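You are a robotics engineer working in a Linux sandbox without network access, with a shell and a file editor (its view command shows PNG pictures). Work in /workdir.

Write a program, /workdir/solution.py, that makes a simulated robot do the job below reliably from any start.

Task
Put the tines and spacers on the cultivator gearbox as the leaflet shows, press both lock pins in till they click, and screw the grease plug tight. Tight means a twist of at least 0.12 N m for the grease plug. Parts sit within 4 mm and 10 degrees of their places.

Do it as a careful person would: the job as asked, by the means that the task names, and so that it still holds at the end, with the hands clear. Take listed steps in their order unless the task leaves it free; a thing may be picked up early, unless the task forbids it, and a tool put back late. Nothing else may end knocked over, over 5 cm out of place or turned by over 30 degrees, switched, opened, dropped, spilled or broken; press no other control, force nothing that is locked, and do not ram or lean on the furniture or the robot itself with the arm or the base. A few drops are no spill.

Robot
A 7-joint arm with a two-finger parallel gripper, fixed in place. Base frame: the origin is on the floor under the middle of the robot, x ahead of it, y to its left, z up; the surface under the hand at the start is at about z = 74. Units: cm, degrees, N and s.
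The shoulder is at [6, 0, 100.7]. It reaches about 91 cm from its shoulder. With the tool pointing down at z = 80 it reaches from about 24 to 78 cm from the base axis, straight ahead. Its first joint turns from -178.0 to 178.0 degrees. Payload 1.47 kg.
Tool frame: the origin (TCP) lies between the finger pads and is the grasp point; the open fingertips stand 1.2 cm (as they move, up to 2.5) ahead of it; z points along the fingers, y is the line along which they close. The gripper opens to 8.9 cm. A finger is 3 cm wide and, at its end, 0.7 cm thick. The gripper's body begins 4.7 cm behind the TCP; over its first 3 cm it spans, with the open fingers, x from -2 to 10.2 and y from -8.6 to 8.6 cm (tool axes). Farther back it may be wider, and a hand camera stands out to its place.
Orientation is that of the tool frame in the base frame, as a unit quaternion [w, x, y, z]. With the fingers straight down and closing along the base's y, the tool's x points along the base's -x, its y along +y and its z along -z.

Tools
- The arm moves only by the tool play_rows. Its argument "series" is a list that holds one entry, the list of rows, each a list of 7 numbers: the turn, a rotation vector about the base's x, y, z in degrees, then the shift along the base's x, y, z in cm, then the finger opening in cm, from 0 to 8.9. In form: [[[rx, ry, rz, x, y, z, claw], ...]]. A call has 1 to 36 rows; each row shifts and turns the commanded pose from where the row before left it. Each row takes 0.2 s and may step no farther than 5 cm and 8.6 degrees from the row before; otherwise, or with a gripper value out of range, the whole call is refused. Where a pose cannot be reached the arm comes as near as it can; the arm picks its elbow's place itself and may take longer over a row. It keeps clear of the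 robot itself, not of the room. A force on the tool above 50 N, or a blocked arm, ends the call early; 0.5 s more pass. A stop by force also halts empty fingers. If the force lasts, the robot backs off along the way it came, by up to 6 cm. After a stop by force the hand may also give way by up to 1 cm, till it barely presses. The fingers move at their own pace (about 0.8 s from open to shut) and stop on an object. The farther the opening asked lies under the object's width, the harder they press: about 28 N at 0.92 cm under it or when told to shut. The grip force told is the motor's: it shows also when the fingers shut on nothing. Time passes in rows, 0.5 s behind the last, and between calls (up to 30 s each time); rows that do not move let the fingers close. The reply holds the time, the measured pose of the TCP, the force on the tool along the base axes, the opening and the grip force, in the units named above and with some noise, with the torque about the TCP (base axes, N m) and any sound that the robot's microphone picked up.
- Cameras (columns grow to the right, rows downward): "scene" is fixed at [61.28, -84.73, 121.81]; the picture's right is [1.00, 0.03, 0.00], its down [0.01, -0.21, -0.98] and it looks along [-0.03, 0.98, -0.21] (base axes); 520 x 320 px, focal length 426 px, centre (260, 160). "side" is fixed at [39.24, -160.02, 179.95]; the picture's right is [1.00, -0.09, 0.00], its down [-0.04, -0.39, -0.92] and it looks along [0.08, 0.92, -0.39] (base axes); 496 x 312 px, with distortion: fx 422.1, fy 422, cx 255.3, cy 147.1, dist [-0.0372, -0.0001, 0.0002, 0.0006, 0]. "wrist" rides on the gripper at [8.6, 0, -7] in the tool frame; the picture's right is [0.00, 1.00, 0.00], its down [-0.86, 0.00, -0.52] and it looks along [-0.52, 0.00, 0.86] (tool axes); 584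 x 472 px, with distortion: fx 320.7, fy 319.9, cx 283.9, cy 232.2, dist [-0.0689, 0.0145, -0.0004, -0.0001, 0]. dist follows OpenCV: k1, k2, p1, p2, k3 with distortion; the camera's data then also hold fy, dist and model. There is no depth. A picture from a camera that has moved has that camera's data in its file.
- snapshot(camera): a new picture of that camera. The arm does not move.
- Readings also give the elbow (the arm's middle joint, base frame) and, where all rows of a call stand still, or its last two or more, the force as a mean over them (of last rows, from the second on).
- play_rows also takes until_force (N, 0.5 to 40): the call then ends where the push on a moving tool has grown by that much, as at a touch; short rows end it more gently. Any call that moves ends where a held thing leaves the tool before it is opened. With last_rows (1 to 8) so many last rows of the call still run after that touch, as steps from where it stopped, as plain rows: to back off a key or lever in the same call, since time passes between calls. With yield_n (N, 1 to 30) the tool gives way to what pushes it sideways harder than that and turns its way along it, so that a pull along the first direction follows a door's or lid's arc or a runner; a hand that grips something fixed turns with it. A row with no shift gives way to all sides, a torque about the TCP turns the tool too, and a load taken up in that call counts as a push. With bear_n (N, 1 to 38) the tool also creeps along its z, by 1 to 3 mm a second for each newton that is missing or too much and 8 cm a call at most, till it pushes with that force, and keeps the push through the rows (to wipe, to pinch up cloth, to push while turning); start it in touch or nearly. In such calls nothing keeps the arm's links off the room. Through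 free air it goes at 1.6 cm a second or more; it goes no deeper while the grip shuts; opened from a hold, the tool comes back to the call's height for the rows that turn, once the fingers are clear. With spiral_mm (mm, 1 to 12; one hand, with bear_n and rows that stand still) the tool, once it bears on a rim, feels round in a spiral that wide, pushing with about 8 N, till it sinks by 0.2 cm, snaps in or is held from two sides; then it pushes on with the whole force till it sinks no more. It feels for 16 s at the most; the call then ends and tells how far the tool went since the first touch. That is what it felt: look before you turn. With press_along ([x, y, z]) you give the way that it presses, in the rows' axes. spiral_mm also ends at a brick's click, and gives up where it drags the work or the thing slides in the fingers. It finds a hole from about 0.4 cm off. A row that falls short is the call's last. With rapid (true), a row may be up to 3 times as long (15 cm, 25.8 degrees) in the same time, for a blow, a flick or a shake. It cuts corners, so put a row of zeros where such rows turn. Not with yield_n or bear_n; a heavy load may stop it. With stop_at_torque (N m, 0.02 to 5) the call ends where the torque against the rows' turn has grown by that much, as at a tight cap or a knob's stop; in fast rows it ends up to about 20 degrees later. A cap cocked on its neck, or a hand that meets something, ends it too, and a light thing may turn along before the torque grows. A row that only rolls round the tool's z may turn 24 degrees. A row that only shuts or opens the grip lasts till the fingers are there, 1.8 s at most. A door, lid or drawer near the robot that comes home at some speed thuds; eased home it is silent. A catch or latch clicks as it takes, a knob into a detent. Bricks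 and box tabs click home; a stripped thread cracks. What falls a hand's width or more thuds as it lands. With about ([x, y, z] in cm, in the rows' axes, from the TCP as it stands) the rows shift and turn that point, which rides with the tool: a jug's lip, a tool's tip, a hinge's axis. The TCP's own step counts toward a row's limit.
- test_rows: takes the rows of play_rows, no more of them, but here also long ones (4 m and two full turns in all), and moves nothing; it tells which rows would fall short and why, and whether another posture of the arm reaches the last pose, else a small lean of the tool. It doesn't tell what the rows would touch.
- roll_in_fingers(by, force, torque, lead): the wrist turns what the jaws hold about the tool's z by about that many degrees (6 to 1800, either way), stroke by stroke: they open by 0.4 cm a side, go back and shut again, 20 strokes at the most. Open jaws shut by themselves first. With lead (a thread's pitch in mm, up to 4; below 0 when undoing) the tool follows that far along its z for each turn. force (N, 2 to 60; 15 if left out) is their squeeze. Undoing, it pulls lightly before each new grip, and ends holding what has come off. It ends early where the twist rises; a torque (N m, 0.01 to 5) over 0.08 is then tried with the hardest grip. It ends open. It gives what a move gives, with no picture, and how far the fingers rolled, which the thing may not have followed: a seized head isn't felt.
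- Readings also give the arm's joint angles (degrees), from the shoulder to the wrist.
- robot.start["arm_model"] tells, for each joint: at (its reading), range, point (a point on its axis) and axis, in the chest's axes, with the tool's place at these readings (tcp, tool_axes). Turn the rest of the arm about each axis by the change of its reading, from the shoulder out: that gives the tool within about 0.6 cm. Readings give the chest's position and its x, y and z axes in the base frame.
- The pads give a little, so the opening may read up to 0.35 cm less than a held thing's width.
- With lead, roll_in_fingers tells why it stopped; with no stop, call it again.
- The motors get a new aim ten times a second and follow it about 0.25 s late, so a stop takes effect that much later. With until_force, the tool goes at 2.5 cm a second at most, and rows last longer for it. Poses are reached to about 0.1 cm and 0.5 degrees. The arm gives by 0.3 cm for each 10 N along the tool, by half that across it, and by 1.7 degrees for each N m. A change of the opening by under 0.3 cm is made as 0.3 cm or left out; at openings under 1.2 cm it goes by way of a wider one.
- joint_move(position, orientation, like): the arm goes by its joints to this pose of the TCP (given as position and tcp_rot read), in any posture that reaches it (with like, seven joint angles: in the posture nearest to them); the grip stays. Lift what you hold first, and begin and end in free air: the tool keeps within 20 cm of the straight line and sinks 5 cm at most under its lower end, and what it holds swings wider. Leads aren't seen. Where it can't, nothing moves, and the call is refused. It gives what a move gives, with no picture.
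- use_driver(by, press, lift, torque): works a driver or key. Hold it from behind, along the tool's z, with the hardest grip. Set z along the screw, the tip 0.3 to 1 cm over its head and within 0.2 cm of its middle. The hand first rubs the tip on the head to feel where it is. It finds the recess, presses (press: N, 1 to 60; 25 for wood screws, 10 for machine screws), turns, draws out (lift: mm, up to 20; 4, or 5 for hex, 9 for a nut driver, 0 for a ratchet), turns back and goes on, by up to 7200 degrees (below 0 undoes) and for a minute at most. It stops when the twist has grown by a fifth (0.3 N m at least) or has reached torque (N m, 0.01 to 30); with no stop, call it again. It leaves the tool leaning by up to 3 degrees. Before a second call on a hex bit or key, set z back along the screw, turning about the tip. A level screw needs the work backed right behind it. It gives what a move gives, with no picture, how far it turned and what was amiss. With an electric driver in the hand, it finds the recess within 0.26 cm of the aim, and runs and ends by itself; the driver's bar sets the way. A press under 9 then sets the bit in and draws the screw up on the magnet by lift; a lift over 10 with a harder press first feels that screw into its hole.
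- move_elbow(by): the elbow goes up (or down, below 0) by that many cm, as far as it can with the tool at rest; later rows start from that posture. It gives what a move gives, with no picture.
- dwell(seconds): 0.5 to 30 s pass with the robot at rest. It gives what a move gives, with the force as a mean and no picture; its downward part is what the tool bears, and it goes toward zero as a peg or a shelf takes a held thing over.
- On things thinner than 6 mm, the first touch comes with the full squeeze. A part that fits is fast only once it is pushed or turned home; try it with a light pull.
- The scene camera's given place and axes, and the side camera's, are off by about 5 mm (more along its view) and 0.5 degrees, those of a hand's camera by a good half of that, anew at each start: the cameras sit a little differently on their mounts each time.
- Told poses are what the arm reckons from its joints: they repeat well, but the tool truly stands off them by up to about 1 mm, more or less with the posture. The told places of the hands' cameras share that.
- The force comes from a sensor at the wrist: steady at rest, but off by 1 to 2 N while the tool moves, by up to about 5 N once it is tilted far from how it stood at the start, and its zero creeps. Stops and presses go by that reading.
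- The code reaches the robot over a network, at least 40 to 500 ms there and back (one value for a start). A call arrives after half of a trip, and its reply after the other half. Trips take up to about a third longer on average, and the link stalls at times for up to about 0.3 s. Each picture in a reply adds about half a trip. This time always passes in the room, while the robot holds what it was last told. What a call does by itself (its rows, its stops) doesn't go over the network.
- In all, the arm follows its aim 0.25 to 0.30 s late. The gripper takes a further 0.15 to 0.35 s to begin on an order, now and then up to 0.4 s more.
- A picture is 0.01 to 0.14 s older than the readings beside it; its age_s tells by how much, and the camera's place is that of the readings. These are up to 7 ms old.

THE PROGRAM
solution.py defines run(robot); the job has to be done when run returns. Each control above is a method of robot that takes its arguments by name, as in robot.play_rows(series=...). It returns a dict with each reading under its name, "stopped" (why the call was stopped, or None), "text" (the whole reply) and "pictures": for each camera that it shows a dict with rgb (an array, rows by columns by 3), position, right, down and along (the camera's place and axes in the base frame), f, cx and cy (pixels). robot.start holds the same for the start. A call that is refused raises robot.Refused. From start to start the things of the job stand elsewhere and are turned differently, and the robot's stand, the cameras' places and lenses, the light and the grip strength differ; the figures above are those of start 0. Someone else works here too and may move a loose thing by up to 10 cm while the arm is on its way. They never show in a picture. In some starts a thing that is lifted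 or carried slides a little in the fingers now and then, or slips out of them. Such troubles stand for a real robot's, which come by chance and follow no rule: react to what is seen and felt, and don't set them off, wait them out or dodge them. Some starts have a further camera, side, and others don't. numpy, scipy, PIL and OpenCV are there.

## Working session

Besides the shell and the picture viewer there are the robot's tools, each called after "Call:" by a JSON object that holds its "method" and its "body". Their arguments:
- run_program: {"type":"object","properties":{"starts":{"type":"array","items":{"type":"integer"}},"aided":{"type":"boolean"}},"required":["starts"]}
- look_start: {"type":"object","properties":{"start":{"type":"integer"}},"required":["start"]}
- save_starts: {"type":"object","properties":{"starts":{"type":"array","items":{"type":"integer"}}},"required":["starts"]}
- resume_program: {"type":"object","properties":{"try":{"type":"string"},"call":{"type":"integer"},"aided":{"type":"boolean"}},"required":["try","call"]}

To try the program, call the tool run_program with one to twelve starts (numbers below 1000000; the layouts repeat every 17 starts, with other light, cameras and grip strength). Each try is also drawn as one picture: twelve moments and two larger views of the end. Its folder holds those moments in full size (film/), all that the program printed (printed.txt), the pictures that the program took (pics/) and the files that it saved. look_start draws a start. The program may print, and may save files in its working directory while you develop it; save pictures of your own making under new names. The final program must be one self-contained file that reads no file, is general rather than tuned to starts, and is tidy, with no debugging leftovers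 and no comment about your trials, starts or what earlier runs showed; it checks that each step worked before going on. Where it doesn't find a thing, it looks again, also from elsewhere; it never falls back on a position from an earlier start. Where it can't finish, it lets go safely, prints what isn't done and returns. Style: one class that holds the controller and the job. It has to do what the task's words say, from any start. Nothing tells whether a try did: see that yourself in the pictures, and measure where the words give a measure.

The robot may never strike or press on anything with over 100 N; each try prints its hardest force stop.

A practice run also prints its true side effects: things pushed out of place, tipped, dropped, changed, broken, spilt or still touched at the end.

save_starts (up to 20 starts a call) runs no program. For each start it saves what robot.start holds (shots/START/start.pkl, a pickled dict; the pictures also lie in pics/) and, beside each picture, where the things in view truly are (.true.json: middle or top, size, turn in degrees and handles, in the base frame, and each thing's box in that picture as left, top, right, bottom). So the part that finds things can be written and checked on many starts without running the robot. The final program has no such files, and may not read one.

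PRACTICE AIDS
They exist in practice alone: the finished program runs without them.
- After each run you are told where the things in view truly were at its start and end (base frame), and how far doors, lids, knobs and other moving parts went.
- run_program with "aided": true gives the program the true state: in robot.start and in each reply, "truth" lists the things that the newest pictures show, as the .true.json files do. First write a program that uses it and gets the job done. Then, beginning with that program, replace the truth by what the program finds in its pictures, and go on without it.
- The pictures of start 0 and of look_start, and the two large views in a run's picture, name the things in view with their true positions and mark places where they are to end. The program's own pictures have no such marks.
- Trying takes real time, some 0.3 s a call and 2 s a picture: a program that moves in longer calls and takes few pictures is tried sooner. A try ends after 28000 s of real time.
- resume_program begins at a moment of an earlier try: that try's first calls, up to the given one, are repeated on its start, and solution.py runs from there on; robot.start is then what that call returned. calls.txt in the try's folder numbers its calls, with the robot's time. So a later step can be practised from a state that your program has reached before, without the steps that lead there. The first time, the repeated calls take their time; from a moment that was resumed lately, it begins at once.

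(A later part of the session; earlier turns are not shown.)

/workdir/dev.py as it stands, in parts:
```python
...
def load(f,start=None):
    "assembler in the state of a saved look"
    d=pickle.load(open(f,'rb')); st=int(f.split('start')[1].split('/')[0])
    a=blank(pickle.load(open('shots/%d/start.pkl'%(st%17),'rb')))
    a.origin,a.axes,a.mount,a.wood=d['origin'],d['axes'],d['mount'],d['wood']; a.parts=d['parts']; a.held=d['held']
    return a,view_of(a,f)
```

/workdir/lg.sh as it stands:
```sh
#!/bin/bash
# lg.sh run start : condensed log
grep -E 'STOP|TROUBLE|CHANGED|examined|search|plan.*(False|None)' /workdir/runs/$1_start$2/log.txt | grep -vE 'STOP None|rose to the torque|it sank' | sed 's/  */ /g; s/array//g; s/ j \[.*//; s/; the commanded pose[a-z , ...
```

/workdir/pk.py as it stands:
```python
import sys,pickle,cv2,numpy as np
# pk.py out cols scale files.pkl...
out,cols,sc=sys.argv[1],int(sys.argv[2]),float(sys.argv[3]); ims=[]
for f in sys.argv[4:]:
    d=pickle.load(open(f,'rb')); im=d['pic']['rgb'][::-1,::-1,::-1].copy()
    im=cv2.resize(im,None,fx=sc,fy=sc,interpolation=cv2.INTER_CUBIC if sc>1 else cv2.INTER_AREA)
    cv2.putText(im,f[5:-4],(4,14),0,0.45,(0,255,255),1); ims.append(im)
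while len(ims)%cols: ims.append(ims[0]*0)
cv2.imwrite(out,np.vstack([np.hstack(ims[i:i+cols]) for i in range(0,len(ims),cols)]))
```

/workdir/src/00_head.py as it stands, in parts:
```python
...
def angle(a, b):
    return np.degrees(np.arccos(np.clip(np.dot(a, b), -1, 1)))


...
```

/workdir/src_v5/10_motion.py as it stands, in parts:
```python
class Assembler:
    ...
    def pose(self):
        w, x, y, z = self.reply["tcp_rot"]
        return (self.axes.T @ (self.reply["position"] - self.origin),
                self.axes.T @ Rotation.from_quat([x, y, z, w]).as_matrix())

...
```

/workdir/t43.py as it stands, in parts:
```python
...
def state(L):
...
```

Call:
{"method": "run_program", "body": {"starts": [7,10,51,52,53,54,55,56,57,58], "aided": true}}

```text
start 7: the program ran to its end; ended at 933 s after 468 calls; force stops 0; side effects: none; picture: runs/032_start7/film.png
truly, at the start (base frame, cm): dust cap middle [22.0, 55.2, 77.3], turned -135.0 degrees; short spacer middle [17.7, 59.4, 76.3], turned -135.0 degrees; star tine middle [26.5, 72.4, 82.7], turned 45.0 degrees; long spacer middle [13.0, 64.2, 76.3], turned -135.0 degrees; star tine middle [20.1, 78.8, 82.7], turned 45.0 degrees; end collar middle [8.3, 68.8, 76.7], turned -135.0 degrees; dust cap middle [48.1, 29.0, 77.3], turned -135.0 degrees; short spacer middle [52.4, 24.8, 76.3], turned -135.0 degrees; star tine middle [65.4, 33.5, 82.7], turned 45.0 degrees; long spacer middle [57.1, 20.1, 76.3], turned -135.0 degrees; star tine middle [71.7, 27.2, 82.7], turned 45.0 degrees; end collar middle [61.8, 15.4, 76.7], turned -135.0 degrees; lock pin middle [26.7, 44.3, 75.6], turned 29.0 degrees; lock pin middle [53.4, 59.7, 75.6], turned -27.0 degrees; grease plug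 middle [37.2, 39.7, 76.1], turned 114.0 degrees
truly, at the end (base frame, cm): dust cap middle [41.6, 53.8, 85.9], turned 45.0 degrees; short spacer middle [40.6, 54.8, 85.9], turned 45.0 degrees; star tine middle [39.2, 56.2, 85.9], turned 45.0 degrees; long spacer middle [37.3, 58.1, 85.9], turned 45.0 degrees; star tine middle [35.4, 60.0, 85.9], turned 45.0 degrees; end collar middle [34.2, 61.2, 85.9], turned 45.0 degrees; dust cap middle [46.7, 48.7, 85.9], turned 45.0 degrees; short spacer middle [47.7, 47.7, 85.9], turned 45.0 degrees; star tine middle [49.1, 46.3, 85.9], turned 45.0 degrees; long spacer middle [51.1, 44.4, 85.9], turned 45.0 degrees; star tine middle [53.0, 42.5, 85.9], turned 45.0 degrees; end collar middle [54.2, 41.3, 85.9], turned 45.0 degrees; lock pin middle [33.2, 62.2, 86.5], turned 173.0 degrees; lock pin middle [55.2, 40.3, 86.5], turned -79.0 degrees; grease plug middle [44.2, 51.3, 91.7], turned 137.0 degrees; cultivator gearbox middle [45.3, 52.3, 83.6], turned -45.0 degrees
right long spacer: it slipped out of the fingers
right long spacer: it slipped out of the fingers
right tine: it has slid in the fingers
All parts are on, both pins clicked and the plug is tight.

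start 10: the program ran to its end; ended at 1046 s after 452 calls; force stops 0; side effects: none; picture: runs/032_start10/film.png
truly, at the start (base frame, cm): dust cap middle [11.4, 44.6, 77.3], turned -135.0 degrees; short spacer middle [7.1, 48.8, 76.3], turned -135.0 degrees; star tine middle [15.9, 61.8, 82.7], turned 45.0 degrees; long spacer middle [2.4, 53.6, 76.3], turned -135.0 degrees; star tine middle [9.5, 68.2, 82.7], turned 45.0 degrees; end collar middle [-2.3, 58.2, 76.7], turned -135.0 degrees; dust cap middle [37.5, 18.4, 77.3], turned -135.0 degrees; short spacer middle [41.8, 14.2, 76.3], turned -135.0 degrees; star tine middle [54.8, 22.9, 82.7], turned 45.0 degrees; long spacer middle [46.5, 9.4, 76.3], turned -135.0 degrees; star tine middle [61.1, 16.6, 82.7], turned 45.0 degrees; end collar middle [51.2, 4.8, 76.7], turned -135.0 degrees; lock pin middle [27.3, 25.2, 75.6], turned 5.0 degrees; grease plug middle [27.3, 32.4, 76.1], turned -98.0 degrees; cultivator gearbox middle [34.7, 41.7, 83.6], turned -45.0 degrees; tine kit board middle [32.2, 39.2, 78.3], turned -45.0 degrees
truly, at the end (base frame, cm): dust cap middle [31.1, 43.2, 85.9], turned -135.0 degrees; short spacer middle [30.1, 44.2, 85.9], turned -135.0 degrees; star tine middle [28.7, 45.6, 85.9], turned -135.0 degrees; long spacer middle [26.8, 47.5, 85.9], turned -135.0 degrees; star tine middle [24.8, 49.4, 85.9], turned 45.0 degrees; end collar middle [23.6, 50.7, 85.9], turned -135.0 degrees; dust cap middle [36.1, 38.1, 85.9], turned 45.0 degrees; short spacer middle [37.2, 37.1, 85.9], turned -135.0 degrees; star tine middle [38.5, 35.7, 85.9], turned 45.0 degrees; long spacer middle [40.5, 33.8, 85.9], turned 45.0 degrees; star tine middle [42.4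, 31.9, 85.9], turned -135.0 degrees; grease plug middle [33.6, 40.7, 91.7], turned -154.0 degrees; cultivator gearbox middle [34.7, 41.7, 83.6], turned -45.0 degrees; tine kit board middle [32.2, 39.2, 78.3], turned -45.0 degrees; tine leaflet middle [49.4, 66.7, 87.3], turned -42.0 degrees
left end collar: it slipped out of the fingers
left end collar: it does not go in
All parts are on, both pins clicked and the plug is tight.

start 51: the program ran to its end; ended at 808 s after 355 calls; force stops 1, the hardest at 50 N; side effects: none; picture: runs/032_start51/film.png
truly, at the start (base frame, cm): dust cap middle [18.4, 58.7, 77.3], turned -135.0 degrees; star tine middle [22.9, 76.0, 82.7], turned 45.0 degrees; star tine middle [16.5, 82.3, 82.7], turned 45.0 degrees; dust cap middle [44.6, 32.6, 77.3], turned -135.0 degrees; short spacer middle [48.8, 28.3, 76.3], turned -135.0 degrees; star tine middle [61.8, 37.1, 82.7], turned 45.0 degrees; long spacer middle [53.6, 23.6, 76.3], turned -135.0 degrees; star tine middle [68.2, 30.7, 82.7], turned 45.0 degrees; end collar middle [58.2, 18.9, 76.7], turned -135.0 degrees; lock pin middle [23.1, 46.9, 75.6], turned 3.0 degrees; lock pin middle [36.0, 42.8, 75.6], turned 105.0 degrees; grease plug middle [26.9, 43.6, 76.1], turned -127.0 degrees
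truly, at the end (base frame, cm): dust cap middle [38.1, 57.4, 85.9], turned 45.0 degrees; short spacer middle [37.1, 58.3, 85.9], turned 45.0 degrees; star tine middle [35.7, 59.7, 85.9], turned 45.0 degrees; long spacer middle [33.8, 61.7, 85.9], turned 45.0 degrees; star tine middle [31.8, 63.6, 85.9], turned 45.0 degrees; end collar middle [30.7, 64.8, 85.9], turned 45.0 degrees; dust cap middle [43.2, 52.3, 85.9], turned -135.0 degrees; short spacer middle [44.2, 51.3, 85.9], turned -135.0 degrees; star tine middle [45.6, 49.9, 85.9], turned -135.0 degrees; long spacer middle [47.5, 48.0, 85.9], turned 45.0 degrees; star tine middle [49.4, 46.1, 85.9], turned -135.0 degrees; end collar middle [50.6, 44.9, 85.9], turned -135.0 degrees; lock pin middle [29.6, 65.8, 86.5], turned -168.0 degrees; lock pin middle [51.6, 43.9, 86.5], turned -76.0 degrees; grease plug middle [40.6, 54.8, 91.7], turned 175.0 degrees; cultivator gearbox middle [41.7, 55.9, 83.6], turned -45.0 degrees
All parts are on, both pins clicked and the plug is tight.

start 52: the program ran to its end; ended at 757 s after 376 calls; force stops 0; side effects: none; picture: runs/032_start52/film.png
truly, at the start (base frame, cm): dust cap middle [22.0, 55.2, 77.3], turned -135.0 degrees; short spacer middle [17.7, 59.4, 76.3], turned -135.0 degrees; star tine middle [26.5, 72.4, 82.7], turned 45.0 degrees; long spacer middle [13.0, 64.2, 76.3], turned -135.0 degrees; star tine middle [20.1, 78.8, 82.7], turned 45.0 degrees; end collar middle [8.3, 68.8, 76.7], turned -135.0 degrees; dust cap middle [48.1, 29.0, 77.3], turned -135.0 degrees; short spacer middle [52.4, 24.8, 76.3], turned -135.0 degrees; star tine middle [65.4, 33.5, 82.7], turned 45.0 degrees; long spacer middle [57.1,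 20.1, 76.3], turned -135.0 degrees; star tine middle [71.7, 27.2, 82.7], turned 45.0 degrees; end collar middle [61.8, 15.4, 76.7], turned -135.0 degrees; lock pin middle [25.5, 46.6, 75.6], turned -15.0 degrees; lock pin middle [37.1, 43.7, 75.6], turned 9.0 degrees; grease plug middle [40.0, 31.5, 76.1], turned -133.0 degrees
truly, at the end (base frame, cm): dust cap middle [41.6, 53.8, 85.9], turned 45.0 degrees; short spacer middle [40.6, 54.8, 85.9], turned 45.0 degrees; star tine middle [39.2, 56.2, 85.9], turned 45.0 degrees; long spacer middle [37.3, 58.1, 85.9], turned 45.0 degrees; star tine middle [35.4, 60.0, 85.9], turned 45.0 degrees; end collar middle [34.2, 61.2, 85.9], turned 45.0 degrees; dust cap middle [46.7, 48.7, 85.9], turned -135.0 degrees; short spacer middle [47.7, 47.7, 85.9], turned -135.0 degrees; star tine middle [49.2, 46.3, 85.9], turned -135.0 degrees; long spacer middle [51.1, 44.4, 85.9], turned 45.0 degrees; star tine middle [53.0, 42.5, 85.9], turned -135.0 degrees; end collar middle [54.2, 41.3, 85.9], turned -135.0 degrees; lock pin middle [33.2, 62.2, 86.5], turned 156.0 degrees; lock pin middle [55.2, 40.3, 86.5], turned -80.0 degrees; grease plug middle [44.2, 51.3, 91.7], turned -69.0 degrees; cultivator gearbox middle [45.3, 52.3, 83.6], turned -45.0 degrees
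All parts are on, both pins clicked and the plug is tight.

start 53: the program ran to its end; ended at 732 s after 348 calls; force stops 0; side effects: none; picture: runs/032_start53/film.png
truly, at the start (base frame, cm): dust cap middle [18.4, 51.7, 77.3], turned -135.0 degrees; short spacer middle [14.2, 55.9, 76.3], turned -135.0 degrees; star tine middle [22.9, 68.9, 82.7], turned 45.0 degrees; long spacer middle [9.4, 60.6, 76.3], turned -135.0 degrees; star tine middle [16.5, 75.3, 82.7], turned 45.0 degrees; end collar middle [4.8, 65.3, 76.7], turned -135.0 degrees; dust cap middle [44.6, 25.5, 77.3], turned -135.0 degrees; short spacer middle [48.8, 21.3, 76.3], turned -135.0 degrees; star tine middle [61.8, 30.0, 82.7], turned 45.0 degrees; long spacer middle [53.6, 16.5, 76.3], turned -135.0 degrees; star tine middle [68.2, 23.7, 82.7], turned 45.0 degrees; end collar middle [58.2, 11.9, 76.7], turned -135.0 degrees; lock pin middle [26.8, 40.8, 75.6], turned 99.0 degrees; lock pin middle [35.7, 29.1, 75.6], turned 123.0 degrees; grease plug middle [31.3, 32.8, 76.1], turned 103.0 degrees; cultivator gearbox middle [41.7, 48.8, 83.6], turned -45.0 degrees
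truly, at the end (base frame, cm): dust cap middle [38.1, 50.3, 85.9], turned -135.0 degrees; short spacer middle [37.1, 51.3, 85.9], turned -135.0 degrees; star tine middle [35.7, 52.7, 85.9], turned 45.0 degrees; long spacer middle [33.8, 54.6, 85.9], turned -135.0 degrees; star tine middle [31.8, 56.5, 85.9], turned 45.0 degrees; end collar middle [30.7, 57.7, 85.9], turned -135.0 degrees; dust cap middle [43.2, 45.2, 85.9], turned 45.0 degrees; short spacer middle [44.2, 44.2, 85.9], turned 45.0 degrees; star tine middle [45.6, 42.8, 85.9], turned 45.0 degrees; long spacer middle [47.5, 40.9, 85.9], turned 45.0 degrees; star tine middle [49.4, 39.0, 85.9], turned -135.0 degrees; end collar middle [50.6, 37.8, 85.9], turned -135.0 degrees; lock pin middle [29.6, 58.7, 86.5], turned 175.0 degrees; lock pin middle [51.6, 36.8, 86.5], turned -76.0 degrees; grease plug middle [40.6, 47.7, 91.7], turned 95.0 degrees; cultivator gearbox middle [41.7, 48.8, 83.6], turned -45.0 degrees
All parts are on, both pins clicked and the plug is tight.

start 54: the program ran to its end; ended at 868 s after 417 calls; force stops 0; side effects: none; picture: runs/032_start54/film.png
truly, at the start (base frame, cm): dust cap middle [22.0, 41.1, 77.3], turned -135.0 degrees; short spacer middle [17.7, 45.3, 76.3], turned -135.0 degrees; star tine middle [26.5, 58.3, 82.7], turned 45.0 degrees; long spacer middle [13.0, 50.0, 76.3], turned -135.0 degrees; star tine middle [20.1, 64.7, 82.7], turned 45.0 degrees; end collar middle [8.3, 54.7, 76.7], turned -135.0 degrees; dust cap middle [48.1, 14.9, 77.3], turned -135.0 degrees; short spacer middle [52.4, 10.7, 76.3], turned -135.0 degrees; star tine middle [65.4, 19.4, 82.7], turned 45.0 degrees; long spacer middle [57.1,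 5.9, 76.3], turned -135.0 degrees; star tine middle [71.7, 13.1, 82.7], turned 45.0 degrees; end collar middle [61.8, 1.3, 76.7], turned -135.0 degrees; lock pin middle [29.8, 21.7, 74.7], turned 3.0 degrees; lock pin middle [41.2, 17.3, 75.6], turned 93.0 degrees; grease plug middle [37.3, 21.4, 76.1], turned 10.0 degrees; cultivator gearbox middle [45.2, 38.2, 83.6], turned -45.0 degrees
truly, at the end (base frame, cm): dust cap middle [41.6, 39.7, 85.9], turned -135.0 degrees; short spacer middle [40.7, 40.7, 85.9], turned -135.0 degrees; star tine middle [39.2, 42.1, 85.9], turned 45.0 degrees; long spacer middle [37.3, 44.0, 85.9], turned -135.0 degrees; star tine middle [35.4, 45.9, 85.9], turned 45.0 degrees; end collar middle [34.2, 47.1, 85.9], turned -135.0 degrees; dust cap middle [46.7, 34.6, 85.9], turned -135.0 degrees; short spacer middle [47.7, 33.6, 85.9], turned 45.0 degrees; star tine middle [49.1, 32.2, 85.9], turned -135.0 degrees; long spacer middle [51.0, 30.3, 85.9], turned 45.0 degrees; star tine middle [53.0, 28.4, 85.9], turned -135.0 degrees; end collar middle [54.2, 27.2, 85.9], turned -135.0 degrees; lock pin middle [33.2, 48.1, 86.5], turned -114.0 degrees; lock pin middle [55.2, 26.2, 86.5], turned -75.0 degrees; grease plug middle [44.2, 37.1, 91.7], turned 12.0 degrees; cultivator gearbox middle [45.2, 38.2, 83.6], turned -45.0 degrees
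right lock pin: the fingers met something on the way down
right lock pin: the fingers met something on the way down
All parts are on, both pins clicked and the plug is tight.

start 55: the program ran to its end; ended at 893 s after 436 calls; force stops 0; side effects: none; picture: runs/032_start55/film.png
truly, at the start (base frame, cm): dust cap middle [25.5, 44.6, 77.3], turned -135.0 degrees; short spacer middle [21.2, 48.8, 76.3], turned -135.0 degrees; star tine middle [30.0, 61.8, 82.7], turned 45.0 degrees; long spacer middle [16.5, 53.6, 76.3], turned -135.0 degrees; star tine middle [23.6, 68.2, 82.7], turned 45.0 degrees; end collar middle [11.8, 58.2, 76.7], turned -135.0 degrees; dust cap middle [51.7, 18.5, 77.3], turned -135.0 degrees; short spacer middle [55.9, 14.2, 76.3], turned -135.0 degrees; star tine middle [68.9, 23.0, 82.7], turned 45.0 degrees; long spacer middle [60.6, 9.5, 76.3], turned -135.0 degrees; star tine middle [75.3, 16.6, 82.7], turned 45.0 degrees; end collar middle [65.3, 4.8, 76.7], turned -135.0 degrees; lock pin middle [35.4, 39.2, 75.6], turned -29.0 degrees; lock pin middle [47.7, 26.5, 75.6], turned 79.0 degrees; grease plug middle [38.0, 25.6, 76.1], turned 78.0 degrees
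truly, at the end (base frame, cm): dust cap middle [45.2, 43.2, 85.9], turned -135.0 degrees; short spacer middle [44.2, 44.2, 85.9], turned -135.0 degrees; star tine middle [42.8, 45.6, 85.9], turned 45.0 degrees; long spacer middle [40.9, 47.5, 85.9], turned -135.0 degrees; star tine middle [38.9, 49.4, 85.9], turned 45.0 degrees; dust cap middle [50.2, 38.1, 85.9], turned 45.0 degrees; short spacer middle [51.2, 37.1, 85.9], turned 45.0 degrees; star tine middle [52.7, 35.7, 85.9], turned 45.0 degrees; long spacer middle [54.6, 33.8, 85.9], turned 45.0 degrees; star tine middle [56.5, 31.9, 85.9], turned -135.0 degrees; lock pin middle [36.7, 51.6, 86.5], turned 155.0 degrees; grease plug middle [47.7, 40.7, 91.7], turned 10.0 degrees; cultivator gearbox middle [48.8, 41.7, 83.6], turned -45.0 degrees; tine kit board middle [46.3, 39.2, 78.3], turned -45.0 degrees; tine leaflet middle [68.1, 64.6, 87.3], turned -48.0 degrees
right lock pin: it slipped out of the fingers
All parts are on, both pins clicked and the plug is tight.

start 56: the program ran to its end; ended at 820 s after 347 calls; force stops 0; side effects: none; picture: runs/032_start56/film.png
truly, at the start (base frame, cm): dust cap middle [32.6, 44.6, 77.3], turned -135.0 degrees; short spacer middle [28.3, 48.8, 76.3], turned -135.0 degrees; star tine middle [37.1, 61.8, 82.7], turned 45.0 degrees; long spacer middle [23.6, 53.6, 76.3], turned -135.0 degrees; star tine middle [30.7, 68.2, 82.7], turned 45.0 degrees; end collar middle [18.9, 58.2, 76.7], turned -135.0 degrees; dust cap middle [58.7, 18.5, 77.3], turned -135.0 degrees; short spacer middle [63.0, 14.2, 76.3], turned -135.0 degrees; star tine middle [76.0, 23.0, 82.7], turned 45.0 degrees; long spacer middle [67.7, 9.5, 76.3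], turned -135.0 degrees; star tine middle [82.3, 16.6, 82.7], turned 45.0 degrees; end collar middle [72.4, 4.8, 76.7], turned -135.0 degrees; lock pin middle [38.2, 26.6, 74.7], turned 28.0 degrees; lock pin middle [49.4, 31.9, 75.6], turned 11.0 degrees; grease plug middle [48.3, 26.8, 76.1], turned 40.0 degrees
truly, at the end (base frame, cm): dust cap middle [52.3, 43.3, 85.9], turned -135.0 degrees; short spacer middle [51.3, 44.2, 85.9], turned -135.0 degrees; star tine middle [49.8, 45.6, 85.9], turned 45.0 degrees; long spacer middle [48.0, 47.6, 85.9], turned -135.0 degrees; star tine middle [46.0, 49.4, 85.9], turned 45.0 degrees; end collar middle [44.8, 50.7, 85.9], turned -135.0 degrees; dust cap middle [57.4, 38.2, 85.9], turned -135.0 degrees; short spacer middle [58.4, 37.2, 85.9], turned -135.0 degrees; star tine middle [59.7, 35.7, 85.9], turned 45.0 degrees; long spacer middle [61.7, 33.8, 85.9], turned 45.0 degrees; star tine middle [63.5, 31.9, 85.9], turned 45.0 degrees; end collar middle [64.8, 30.7, 85.9], turned 45.0 degrees; lock pin middle [43.8, 51.7, 86.5], turned 125.0 degrees; lock pin middle [65.8, 29.7, 86.5], turned -86.0 degrees; grease plug middle [54.8, 40.7, 91.7], turned 43.0 degrees; cultivator gearbox middle [55.9, 41.8, 83.6], turned -45.0 degrees
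All parts are on, both pins clicked and the plug is tight.

start 57: the program ran to its end; ended at 740 s after 376 calls; force stops 0; side effects: none; picture: runs/032_start57/film.png
truly, at the start (base frame, cm): dust cap middle [29.0, 41.1, 77.3], turned -135.0 degrees; short spacer middle [24.8, 45.3, 76.3], turned -135.0 degrees; star tine middle [33.5, 58.3, 82.7], turned 45.0 degrees; long spacer middle [20.0, 50.0, 76.3], turned -135.0 degrees; star tine middle [27.2, 64.7, 82.7], turned 45.0 degrees; end collar middle [15.4, 54.7, 76.7], turned -135.0 degrees; dust cap middle [55.2, 14.9, 77.3], turned -135.0 degrees; short spacer middle [59.4, 10.7, 76.3], turned -135.0 degrees; star tine middle [72.4, 19.4, 82.7], turned 45.0 degrees; long spacer middle [64.2, 5.9, 76.3], turned -135.0 degrees; star tine middle [78.8, 13.1, 82.7], turned 45.0 degrees; end collar middle [68.8, 1.3, 76.7], turned -135.0 degrees; lock pin middle [37.1, 29.9, 75.6], turned 81.0 degrees; lock pin middle [51.7, 20.5, 75.6], turned 124.0 degrees; grease plug middle [40.8, 22.9, 76.1], turned -178.0 degrees
truly, at the end (base frame, cm): dust cap middle [48.7, 39.7, 85.9], turned -135.0 degrees; short spacer middle [47.7, 40.7, 85.9], turned -135.0 degrees; star tine middle [46.3, 42.1, 85.9], turned -135.0 degrees; long spacer middle [44.4, 44.0, 85.9], turned -135.0 degrees; star tine middle [42.5, 45.9, 85.9], turned -135.0 degrees; end collar middle [41.3, 47.1, 85.9], turned -135.0 degrees; dust cap middle [53.8, 34.6, 85.9], turned -135.0 degrees; short spacer middle [54.8, 33.6, 85.9], turned -135.0 degrees; star tine middle [56.2, 32.2, 85.9], turned -135.0 degrees; long spacer middle [58.1, 30.3, 85.9], turned 45.0 degrees; star tine middle [60.0,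 28.4, 85.9], turned 45.0 degrees; end collar middle [61.2, 27.2, 85.9], turned -135.0 degrees; lock pin middle [40.3, 48.1, 86.5], turned 124.0 degrees; lock pin middle [62.2, 26.2, 86.5], turned -77.0 degrees; grease plug middle [51.3, 37.1, 91.7], turned 176.0 degrees; cultivator gearbox middle [52.3, 38.2, 83.6], turned -45.0 degrees
All parts are on, both pins clicked and the plug is tight.

start 58: the program ran to its end; ended at 816 s after 394 calls; force stops 0; side effects: none; picture: runs/032_start58/film.png
truly, at the start (base frame, cm): dust cap middle [22.0, 55.2, 77.3], turned -135.0 degrees; short spacer middle [17.7, 59.4, 76.3], turned -135.0 degrees; star tine middle [26.4, 72.4, 82.7], turned 45.0 degrees; long spacer middle [13.0, 64.2, 76.3], turned -135.0 degrees; star tine middle [20.1, 78.8, 82.7], turned 45.0 degrees; end collar middle [8.3, 68.9, 76.7], turned -135.0 degrees; dust cap middle [48.1, 29.1, 77.3], turned -135.0 degrees; short spacer middle [52.4, 24.8, 76.3], turned -135.0 degrees; star tine middle [65.4, 33.6, 82.7], turned 45.0 degrees; long spacer middle [57.1, 20.1, 76.3], turned -135.0 degrees; star tine middle [71.7, 27.2, 82.7], turned 45.0 degrees; end collar middle [61.8, 15.4, 76.7], turned -135.0 degrees; lock pin middle [26.7, 44.3, 75.6], turned 29.0 degrees; lock pin middle [53.4, 59.8, 75.6], turned -27.0 degrees; grease plug middle [37.2, 39.8, 76.1], turned 114.0 degrees; cultivator gearbox middle [45.2, 52.3, 83.6], turned -45.0 degrees
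truly, at the end (base frame, cm): dust cap middle [41.6, 53.8, 85.9], turned 45.0 degrees; short spacer middle [40.6, 54.8, 85.9], turned 45.0 degrees; star tine middle [39.2, 56.3, 85.9], turned 45.0 degrees; long spacer middle [37.1, 58.3, 85.9], turned 45.0 degrees; star tine middle [35.2, 60.1, 85.9], turned 45.0 degrees; end collar middle [34.0, 61.4, 85.9], turned 45.0 degrees; dust cap middle [46.7, 48.7, 85.9], turned 45.0 degrees; short spacer middle [47.7, 47.8, 85.9], turned -135.0 degrees; star tine middle [49.1, 46.3, 85.9], turned 45.0 degrees; long spacer middle [51.0, 44.4, 85.9], turned 45.0 degrees; star tine middle [52.9, 42.5, 85.9], turned 45.0 degrees; end collar middle [54.2, 41.3, 85.9], turned -135.0 degrees; lock pin middle [33.2, 62.2, 86.5], turned -170.0 degrees; lock pin middle [55.2, 40.3, 86.5], turned -60.0 degrees; grease plug middle [44.2, 51.3, 91.7], turned 137.0 degrees; cultivator gearbox middle [45.2, 52.3, 83.6], turned -45.0 degrees
All parts are on, both pins clicked and the plug is tight.
```

```bash
cd /workdir && ls runs/032_start58 | grep -v pkl; grep -E 'let go' runs/032_start58/log.txt | sed 's/  */ /g; s/ j \[.*//' | sed -n '3,14p'; for s in 7 10 54 55; do echo "== $s"; ./lg.sh 032 $s; done; cat > fin.py <<'E'
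import sys,glob,pickle,numpy as np
np.set_printoptions(precision=1,suppress=True,linewidth=200)
SEAT={'dust cap':[3.6],'short spacer':[5.0],'tine':[7,12.4],'long spacer':[9.7],'end collar':[14.1]}
for r in sorted(glob.glob('runs/%s_*'%sys.argv[1])):
    got={}
    for f in sorted(glob.glob(r+'/0*.pkl')+glob.glob(r+'/1*.pkl'))[-6:]:
        for k,c,ax,t in pickle.load(open(f,'rb'))['truth']:
            if k in SEAT and abs(c[2]-11)<0.5 and abs(c[0])<17:
                s=min(SEAT[k],key=lambda s:abs(abs(c[0])-s)); got[s*np.sign(c[0])]=(abs(c[0])-s)*10
    print(r[5:],np.array([got.get(s*x,np.nan) for s in (-1,1) for x in (3.6,5,7,9.7,12.4,14.1)]))
E
python fin.py 032; python fin.py 031
```

```text
calls.txt
film
film.png
log.txt
pics
printed.txt
solution.py
 148 right dust cap let go c [ 3.6 0.09 10.96] l1 h180 w 4.55
 190 left dust cap let go c [-3.56 0.05 10.95] l10 h0 w 4.55
 220 right short spacer let go c [ 5.03 0.08 10.91] l0 h180 w 2.69
 253 left short spacer let go c [-4.95 0.04 10.9 ] l10 h0 w 2.69
 290 right tine let go c [ 7.03 -0.01 11.01] l10 h90 w 0.28
 326 left tine let go c [-7.01 0.03 11.09] l19 h90 w 0.28
 355 right long spacer let go c [ 9.81 0.05 10.98] l20 h-0 w 2.69
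 385 left long spacer let go c [-9.74 -0.01 10.96] l10 h-180 w 2.69
 427 right tine let go c [12.42 -0. 11. ] l10 h90 w 0.28
 473 left tine let go c [-12.48 -0.03 11.05] l41 h-89 w 0.32
 508 right end collar let go c [14.06 0.08 10.9 ] l10 h-0 w 3.36
 538 left end collar let go c [-14.24 0.03 10.96] l14 h179 w 3.36
== 7
 plan right lock pin False 2.4/3.8 w1.3 o3.9 sl60 sw53 [-13.2 -15. 0.66]
 plan left lock pin False 1.6/2.4 w1.3 o2.9 sl90 sw0 [ 13.2 -15. 0.66]
 322 STOP the held thing left the toolF[0.1 0.4 0. ] c [25.13 -5.57 9.93] l12 h-0 w 1.69
 322 right long spacer TROUBLE it slipped out of the fingers c [25.13 -5.57 9.93] l12 h-0 w 1.69
 343 right long spacer search c [11.94 -7.94 24.95] l22 h-2 w 8.89
 360 right long spacer #35 examined [28.28 -4.15 1.35] ([28.3 , -4.11, 1.35], [1. , 0.05, 0. ]) err mm[ 1 -1 -1] tilt 90/90 c [26.1 -4.15 10.67] l20 h0 w 8.89
 plan right long spacer False 1.2/1.7 w2.7 o5.0 sl90 sw-15 [ -5. -14. 1.38]
 380 STOP the held thing left the toolF[-0.2 0.2 -0.1]thud c [23.35 -8.27 15.69] l8 h28 w 1.69
 380 right long spacer TROUBLE it slipped out of the fingers c [23.35 -8.27 15.69] l8 h28 w 1.69
 401 right long spacer search c [12.04 -8.04 25.08] l22 h-2 w 8.89
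 415 right long spacer #44 examined [23.82 -7. 1.35] ([23.81, -7. , 1.35], [0.97, 0.24, 0. ]) err mm[ 0 -1 -1] tilt 90/90 c [22.5 -6.94 10.69] l0 h-180 w 8.89
 492 right tine #50 held err mm[ 0 -1 14] tilt 90/90 CHANGED [-0.17 0.08 1.36] [ 0. 0. -0.] err mm[ 1 -1 -1] tilt 90/90 c [36.52 2.4 13.95] l10 h90 w 0.29
 492 right tine TROUBLE it has slid in the fingers c [36.52 2.4 13.95] l10 h90 w 0.29
 524 right tine #53 examined [27.5 2.4 7.8] ([27.47, 2.42, 7.85], [ 1., -0., 0.]) err mm[ 1 -1 1] tilt 90/90 c [32.06 -2.27 25.75] l0 h-45 w 8.89
== 10
 plan left lock pin False 1.1/2.2 w1.3 o2.9 sl75 sw0 [ 14.8 -15. 0.66]
 549 STOP the held thing left the toolF[-0. 0.4 -0.3] c [-39.33 -13.02 5.78] l10 h180 w 2.36
 549 left end collar TROUBLE it slipped out of the fingers c [-39.33 -13.02 5.78] l10 h180 w 2.36
 577 left end collar search c [11.85 -8.01 24.97] l22 h-2 w 8.87
 598 left end collar #44 examined [-41.93 -13.26 0.12] ([-41.93, -13.26, 0.24], [ 0.42, 0.01, -0.91]) err mm[0 1 2] tilt 155/24 c [-40.63 -13.22 9.47] l0 h-0 w 8.87
 618 left end collar #46 held err mm[0 0 1] tilt 90/89 CHANGED [ 0.35 0. -0.38] [ 0. 2. -0.] err mm[-1 -1 6] tilt 88/89 c [-18.16 -0.05 11.56] l46 h-4 w 3.4
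 639 left end collar #47 held err mm[1 0 4] tilt 90/110 CHANGED [-0.18 -0.01 -0.31] [ -0. -13. 0.] err mm[-2 -1 6] tilt 103/110 c [-18.33 -0.05 11.17] l44 h-4 w 3.4
 673 left end collar TROUBLE it does not go in c [-18.01 -0.11 10.93] l60 h-5 w 3.4
 719 left end collar search c [12.06 -7.92 24.98] l22 h-2 w 8.87
 744 left end collar #56 examined [ -2.84 -14.02 0.5 ] ([ -2.68, -13.87, 1.24], [ 0.39, -0.02, -0.92]) err mm[0 1 2] tilt 157/22 c [ -2.87 -15.26 9.83] l0 h-90 w 8.87
== 54
 plan right lock pin False 2.6/3.6 w1.3 o2.3 sl60 sw0 [ -4.2 -14. 0.66]
 66 right lock pin TROUBLE the fingers met something on the way down c [ 14.54 -13.51 7.48] l30 h44 w 2.23
 89 right lock pin search c [12.01 -8.01 24.98] l22 h-1 w 8.89
 100 right lock pin #14 examined [ 12.61 -15.44 0.63] ([ 12.64, -15.41, 0.63], [-0.62, -0.79, 0. ]) err mm[-1 -2 0] tilt 90/90 c [ 13.99 -15.48 9.91] l0 h0 w 8.89
 plan right lock pin False 3.2/4.0 w1.3 o2.3 sl75 sw0 [ -4.2 -14. 0.66]
 118 right lock pin TROUBLE the fingers met something on the way down c [ 13.92 -13.94 7.8 ] l15 h49 w 2.3
 141 right lock pin search c [11.85 -7.95 24.94] l22 h-2 w 8.89
 152 right lock pin #22 examined [ 12.55 -15.51 0.63] ([ 12.62, -15.37, 0.63], [-0.64, -0.77, 0. ]) err mm[-1 -1 0] tilt 90/90 c [ 13.84 -15.44 9.93] l0 h0 w 8.89
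 plan right lock pin False 2.3/4.0 w0.5 o2.1 sl75 sw0 [-14.69 -14.6 0.66]
 plan left lock pin False 1.8/3.0 w1.3 o2.9 sl75 sw0 [ -4.2 -14. 0.66]
== 55
 plan right lock pin False 4.3/5.3 w0.5 o1.0 sl90 sw0 [ -6.8 -15. 0.66]
 71 STOP the held thing left the toolF[-0.1 0.1 0.2] c [ 5.45 -11.32 9.04] l0 h-161 w 0.0
 71 right lock pin TROUBLE it slipped out of the fingers c [ 5.45 -11.32 9.04] l0 h-161 w 0.0
 95 right lock pin search c [11.95 -7.92 25.03] l22 h-1 w 8.88
 110 right lock pin #15 examined [ 9.87 -10.13 0.63] ([ 9.81, -10.18, 0.63], [0.82, 0.58, 0. ]) err mm[ 1 -1 -1] tilt 90/90 c [ 11.04 -10.07 10. ] l0 h0 w 8.88
 plan right lock pin False 4.3/5.7 w0.5 o1.4 sl45 sw0 [ -6.8 -15. 0.66]
 plan left lock pin False 5.1/6.2 w1.3 o2.3 sl75 sw0 [ 14.8 -15. 0.66]
032_start10 [-0.1  0.  -0.2 -0.3  0.3  1.  -0.5  0.4 -0.5  0.  -0.1 -0.1]
032_start51 [-1.2 -1.8 -2.  -1.4 -0.8 -1.6  1.3  1.5  1.3  1.2  1.   1. ]
032_start52 [ 1.3  1.4  1.2  1.1  1.   1.  -1.2 -1.  -0.5 -0.7 -0.8 -0.8]
032_start53 [-0.5 -0.3 -0.5 -0.7 -0.1 -0.8  0.6  0.7  0.5  0.4  0.3  0.3]
032_start54 [-0.8 -1.4 -0.9 -1.  -1.1 -1.2  1.   1.1  0.9  0.8  1.3  1.3]
032_start55 [ 0.7  0.9  0.7  0.5  1.1  1.1 -1.3 -1.2 -0.7 -0.8 -0.9 -1. ]
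032_start56 [-1.4 -1.9 -1.4 -1.5 -1.7 -1.   1.5  1.6  1.4  2.   1.2  1.8]
032_start57 [ 0.8  1.   0.8  0.7  0.5  0.5 -0.7 -0.6 -0.8 -0.9 -1.  -1.1]
032_start58 [ 0.8  0.9  2.1  3.4  2.6  3.3 -0.7 -1.2 -0.7 -0.9 -1.  -0.3]
032_start7 [ 0.4  0.5  0.3  0.2  0.1  0.  -0.3 -0.1 -0.3  0.3  0.1  0.1]
031_start10 [-0.1 -0.   0.5  0.4  0.2  0.9 -0.4 -0.3  0.2  0.1 -0.  -0.1]
031_start12 [-1.5 -1.4 -1.6 -1.  -1.1 -1.2  1.   1.1  1.6  1.5  1.3  1.3]
031_start13 [ 0.8  0.2  0.   0.6  1.2  0.4 -0.7 -0.5 -0.7 -0.9 -1.  -1. ]
031_start35 [-0.1  0.  -0.2 -0.3  0.3  0.2  0.2 -0.3  0.2  0.1 -0.1 -0.1]
031_start38 [-0.2 -0.1  0.4  0.3  0.2  0.8 -0.4 -0.2 -0.4  0.2  0.   0. ]
031_start42 [-1.  -0.8 -1.  -1.1 -1.3 -1.3  1.1  1.2  1.   0.9  0.8  1.4]
031_start7 [ 0.4  0.6  0.4  0.2  nan  nan -0.3 -0.2 -0.4 -0.5  0.1  nan]
```

```bash
cd /workdir && python - <<'E'
import pickle,glob,numpy as np
np.set_printoptions(precision=2,suppress=True)
last={}
for f in sorted(glob.glob('runs/032_start58/0*.pkl'))[18:]:
    d=pickle.load(open(f,'rb'))
    s=sorted([(round(-c[0],2),t['tilt'],round(t['yaw'])) for k,c,ax,t in d['truth'] if abs(c[2]-11)<0.5 and -15<c[0]<0])
    if s: print(f.split('/')[-1][:-4],' '.join('%.2f/%s/%d'%x for x in s))
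E
python pk.py v/a.png 3 0.8 runs/032_start58/{011,019}_*.pkl runs/032_start54/{008,016}_*.pkl runs/032_start10/{046,047}_*.pkl; ls runs/032_start54/ | sed -n '7,9p'
```

```text
019_locate_left_short_spacer 3.68/90/45
020_held_left_short_spacer 3.68/90/45
021_locate_right_tine 3.68/90/45 5.09/90/45
022_held_right_tine 3.68/90/45 5.09/90/45
023_held_right_tine 3.68/90/45 5.09/90/45
024_locate_left_tine 3.68/90/45 5.09/90/45
025_held_left_tine 3.68/90/45 5.09/90/45
026_held_left_tine 3.68/90/45 5.09/90/45
027_locate_right_long_spacer 3.68/90/45 5.09/90/45 7.07/90/-135
028_held_right_long_spacer 3.68/90/45 5.09/90/45 7.07/90/-134
029_locate_left_long_spacer 3.68/90/45 5.09/90/45 7.07/90/-135
030_held_left_long_spacer 3.68/90/45 5.09/90/45 7.07/90/-135
031_locate_right_tine 3.68/90/45 5.09/90/45 7.07/90/-142 9.76/90/45
032_held_right_tine 3.68/90/45 5.09/90/45 7.07/90/-135 9.76/90/45
033_held_right_tine 3.68/90/45 5.09/90/45 7.07/90/-135 9.76/90/45
034_locate_left_tine 3.68/90/45 5.09/90/45 7.07/90/-136 9.76/90/45
035_held_left_tine 3.68/90/45 5.09/90/45 7.07/90/-137 9.76/90/45
036_held_left_tine 3.68/90/45 5.09/90/45 7.07/90/-137 9.76/90/45
037_locate_right_end_collar 3.68/90/45 5.09/90/45 7.07/90/73 9.76/90/45 12.52/90/45
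038_held_right_end_collar 3.68/90/45 5.09/90/45 7.07/90/-143 9.76/90/45 12.52/90/45
039_locate_left_end_collar 3.68/90/45 5.09/90/45 7.07/90/-135 9.76/90/45 12.52/90/45
040_held_left_end_collar 3.68/90/45 5.09/90/45 7.07/90/-135 9.76/90/45 12.52/90/45
041_locate_right_lock_pin 3.68/90/45 5.09/90/45 7.07/90/-153 9.76/90/45 12.45/90/64 14.14/90/45
042_held_right_lock_pin 3.68/90/45 5.09/90/45 7.07/90/-139 9.76/90/45 12.45/90/50 14.14/90/45
043_locate_left_lock_pin 3.68/90/45 5.09/90/45 7.07/90/-135 9.76/90/45 12.45/90/45 14.14/90/45
044_held_left_lock_pin 3.68/90/45 5.09/90/45 7.07/90/-135 9.76/90/45 12.45/90/45 14.14/90/45
045_locate_grease_plug 3.68/90/45 5.09/90/45 7.21/90/45 10.04/90/45 12.66/90/45 14.43/90/45
046_held_grease_plug 3.68/90/45 5.09/90/45 7.14/90/45 10.04/90/45 12.66/90/44 14.43/90/45
047_locate_grease_plug 3.68/90/45 5.09/90/45 7.21/90/45 10.04/90/45 12.66/90/44 14.43/90/45
007_locate_right_lock_pin.pkl
008_locate_right_lock_pin.pkl
009_survey.pkl
```

View /workdir/v/a.png

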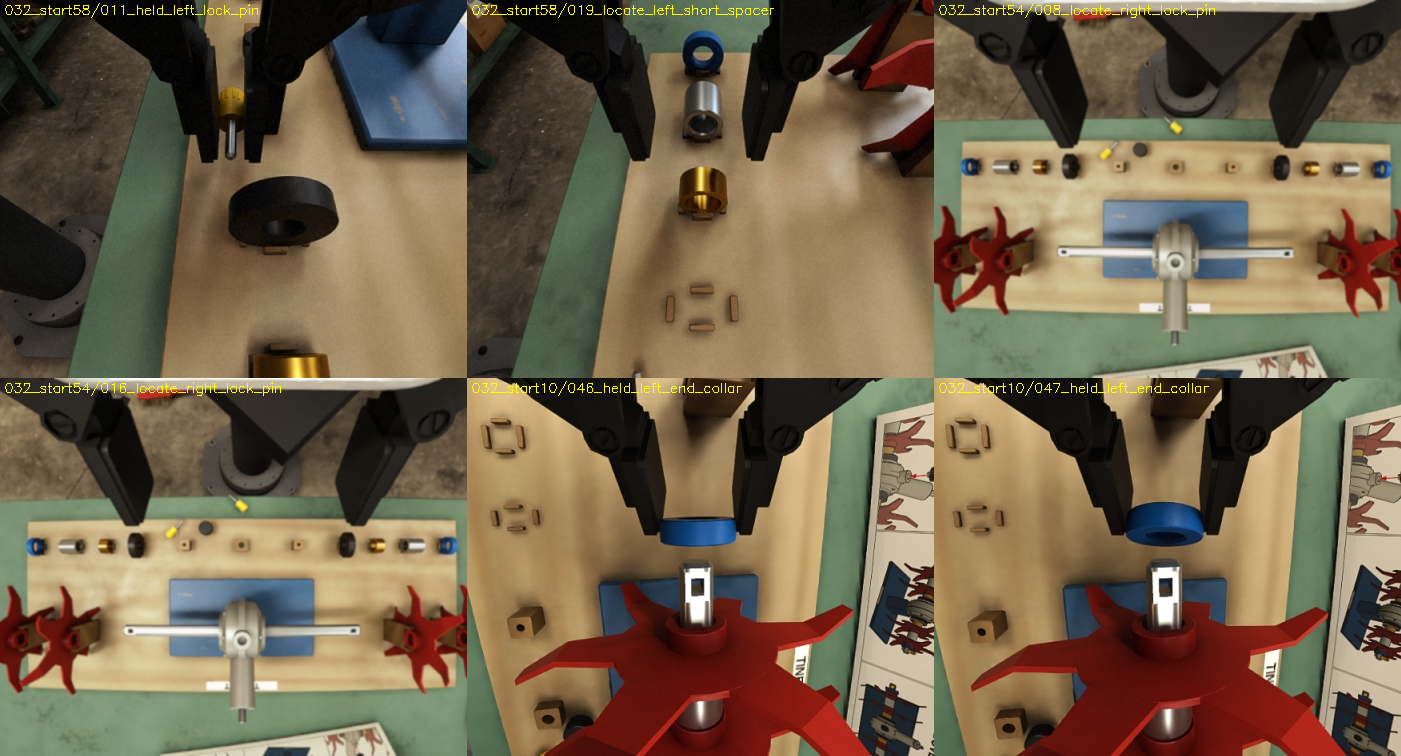

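```bash
cd /workdir && tail -22 runs/032_start58/log.txt | cut -c1-170 | sed 's/  */ /g'; awk '$2>630 && $2<700' runs/032_start58/calls.txt | awk '{printf "%s ",$2}'; ls runs/032_start58/film; ls runs/032_start58/pics | tail -5
```

```text
 531 left end collar #40 held err mm[ 0 0 -1] tilt 90/91 c [-18.02 0.13 10.95] l14 h179 w 3.36 j [ 26 62 -37 70 -45]
 538 left end collar let go c [-14.24 0.03 10.96] l14 h179 w 3.36 j [ 27 72 -36 65 -47]
 plan right lock pin True 1.3/4.1 w1.3 o2.9 sl60 sw0 [15.55 0. 14.05]
 547 right lock pin #41 located [0.1 0.1 0. ] err mm[ 1 -1 0] tilt 90/90 c [-10.84 -14.86 6.6 ] l30 h-170 w 2.83 j [ 45 119 15 39 -100]
 563 right lock pin #42 held err mm[0 0 0] tilt 180/1 c [15.64 -0.01 15.51] l60 h-30 w 1.29 j [22 97 58 60 59]
 569 right lock pin let go c [15.52 0.02 14.51] l60 h-30 w 1.29 j [22 97 58 60 59]
 609 heard snap c [16.4 0.08 15.88] l2 h0 w 0.0 j [ 8 77 -2 68 84]
 plan left lock pin True 0.7/3.7 w1.3 o2.9 sl60 sw0 [-15.55 0. 14.05]
 619 left lock pin #43 located [0.2 0.1 0. ] err mm[ 3 -1 0] tilt 90/90 c [ 11.03 -15.19 6.16] l30 h180 w 2.87 j [ 25 120 -48 57 -47]
 633 left lock pin #44 held err mm[-1 0 -3] tilt 180/1 c [-15.41 0.1 15.44] l60 h30 w 1.29 j [ 12 58 -67 91 118]
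 638 left lock pin let go c [-15.63 0.03 14.15] l60 h30 w 1.29 j [ 12 58 -67 91 119]
 647 joint_move c [-17.56 -4.65 25.84] l35 h93 w 0.0 j [ 14 46 -43 100 36]
 689 heard snap c [-16.39 -0.06 15.89] l2 h180 w 0.0 j [ 3 55 -5 76 -65]
 plan grease plug True 0.6/0.7 w2.5 o4.1 sl0 sw0 [ 0. 0. 17.55]
 702 grease plug #45 located [0. 0. 0.] err mm[ 0 -1 0] tilt 180/0 c [ 3.21 -13.11 7.44] l0 h-10 w 4.03 j [-24 120 11 43 99]
 712 grease plug #46 held err mm[ 1 -1 0] tilt 180/1 c [-0.02 -0.05 18.53] l0 h10 w 2.45 j [-21 70 12 76 82]
 716 grease plug let go c [-0. 0.13 17.47] l0 h10 w 2.45 j [-20 70 13 75 81]
 724 grease plug #47 located [ 0. -0.1 0. ] err mm[ 1 -2 -1] tilt 180/0 c [-0.02 0.04 23.48] l0 h90 w 4.44 j [-6 65 3 80 7]
 728 roll_in_fingers c [-0.06 0.02 19.44] l0 h90 w 4.44 j [-6 72 3 73 6]
 791 STOP None F[ 0.5 -0.1 -0.5] c [-0.08 0.15 19.13] l1 h-70 w 3.74 j [-14 72 9 73 164]
 791 roll_in_fingers c [-0.08 0.15 19.13] l1 h-70 w 3.74 j [-14 72 9 73 164]
 812 STOP the twist at the wrist rose to the torque asked for F[ 0.4 -0. -0.2] c [-0.08 0.15 19.14] l0 h87 w 3.71 j [13 72 -8 73 15]
632.5 633.4 633.5 634.5 635.3 638.0 639.3 640.5 641.9 645.4 647.3 650.9 652.9 654.5 655.4 656.2 657.0 659.0 665.4 666.4 667.2 668.1 668.9 669.7 672.2 676.7 677.8 678.9 679.7 680.5 681.4 684.0 688.8 689.9 698.8 699.6 00_0s.png
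01_55s.png
02_78s.png
03_106s.png
04_145s.png
05_201s.png
06_271s.png
07_335s.png
08_418s.png
09_517s.png
10_642s.png
11_816s.png
411_wrist.png
418_wrist.json
418_wrist.png
428_wrist.json
428_wrist.png
```

```bash
cd /workdir && export OMP_NUM_THREADS=1 && python - <<'E'
from t43 import *
for L in range(17):
    a=state(L); sh=a.axes.T@(a.joint_points[0]-a.origin)
    print(L,sh[:2].round(),*['%s z%.1f a%.0f'%(p.pose[0][:2].round(1),p.pose[0][2],angle(p.pose[1][:,0],Z)) for p in a.parts[12:]])
E
```

```text
0 [ 14. -63.] [  5.7 -10.9] z0.6 a90 [ -7.6 -17.3] z0.6 a90 [ -1.8 -17.6] z1.6 a180
1 [  9. -63.] [  1.2 -11. ] z0.6 a90 [ -9.4 -17.5] z0.6 a90 [ 11. -17.] z1.6 a180
2 [  9. -58.] [  9.9 -15.6] z0.6 a90 [ -5.4 -15.6] z0.6 a90 [  4.  -17.2] z1.5 a180
3 [ -1. -53.] [ 12.7 -15.4] z0.6 a90 [ -0.1 -20.4] z-0.4 a90 [  6.3 -16. ] z1.6 a180
4 [ -1. -58.] [  9.2 -10.6] z0.6 a90 [ -7.4 -10.8] z0.6 a90 [  3.8 -17.5] z1.5 a180
5 [ -6. -63.] [  3.2 -10.6] z0.6 a90 [ -0.7 -22.1] z-0.4 a90 [  5.2 -14.4] z1.6 a180
6 [ -6. -58.] [ 12.2 -10.4] z0.6 a90 [ -4.  -14.6] z0.6 a90 [  2.7 -17.5] z1.6 a180
7 [  9. -63.] [ 0.9 11.5] z0.6 a90 [ -8.4 -17. ] z0.6 a90 [  3.2 -13.1] z1.5 a180
8 [ 14. -53.] [ 9.7 -9.4] z0.6 a90 [-11.4 -19.5] z-0.2 a81 [ -0.1 -16.4] z1.5 a180
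9 [  4. -48.] [  4.6 -16.7] z0.6 a90 [ -9.2 -17.5] z0.6 a90 [ 12.7 -10.2] z1.6 a180
10 [  9. -48.] [  5.7 -14.7] z0.6 a90 [ -4.9 -13.9] z0.6 a90 [  1.4 -10.3] z1.6 a180
11 [  9. -48.] [  2.8 -12.9] z0.6 a90 [-5.6 -8.4] z0.6 a90 [ 10.  -17.6] z1.5 a180
12 [ -6. -63.] [ 13. -11.] z0.6 a90 [-6.  -8.5] z0.6 a90 [  4.  -11.3] z1.2 a90
13 [ 14. -63.] [  5.8 -15.7] z0.6 a90 [-13.3 -19.5] z-0.2 a81 [  1.3 -16.4] z1.6 a180
14 [ -1. -63.] [  3.3 -11.8] z0.6 a90 [-33.  -17.8] z0.6 a90 [ 13.5 -17.5] z1.5 a180
15 [-10. -61.] [ -2.4 -17.7] z0.6 a90 [ -6.1 -15.8] z0.6 a90 [ 12.8 -16.5] z1.5 a180
16 [  9. -58.] [  5.4 -13.2] z0.6 a90 [-21.9 -20.6] z-0.4 a90 [ 15.  -16.7] z1.6 a180
```

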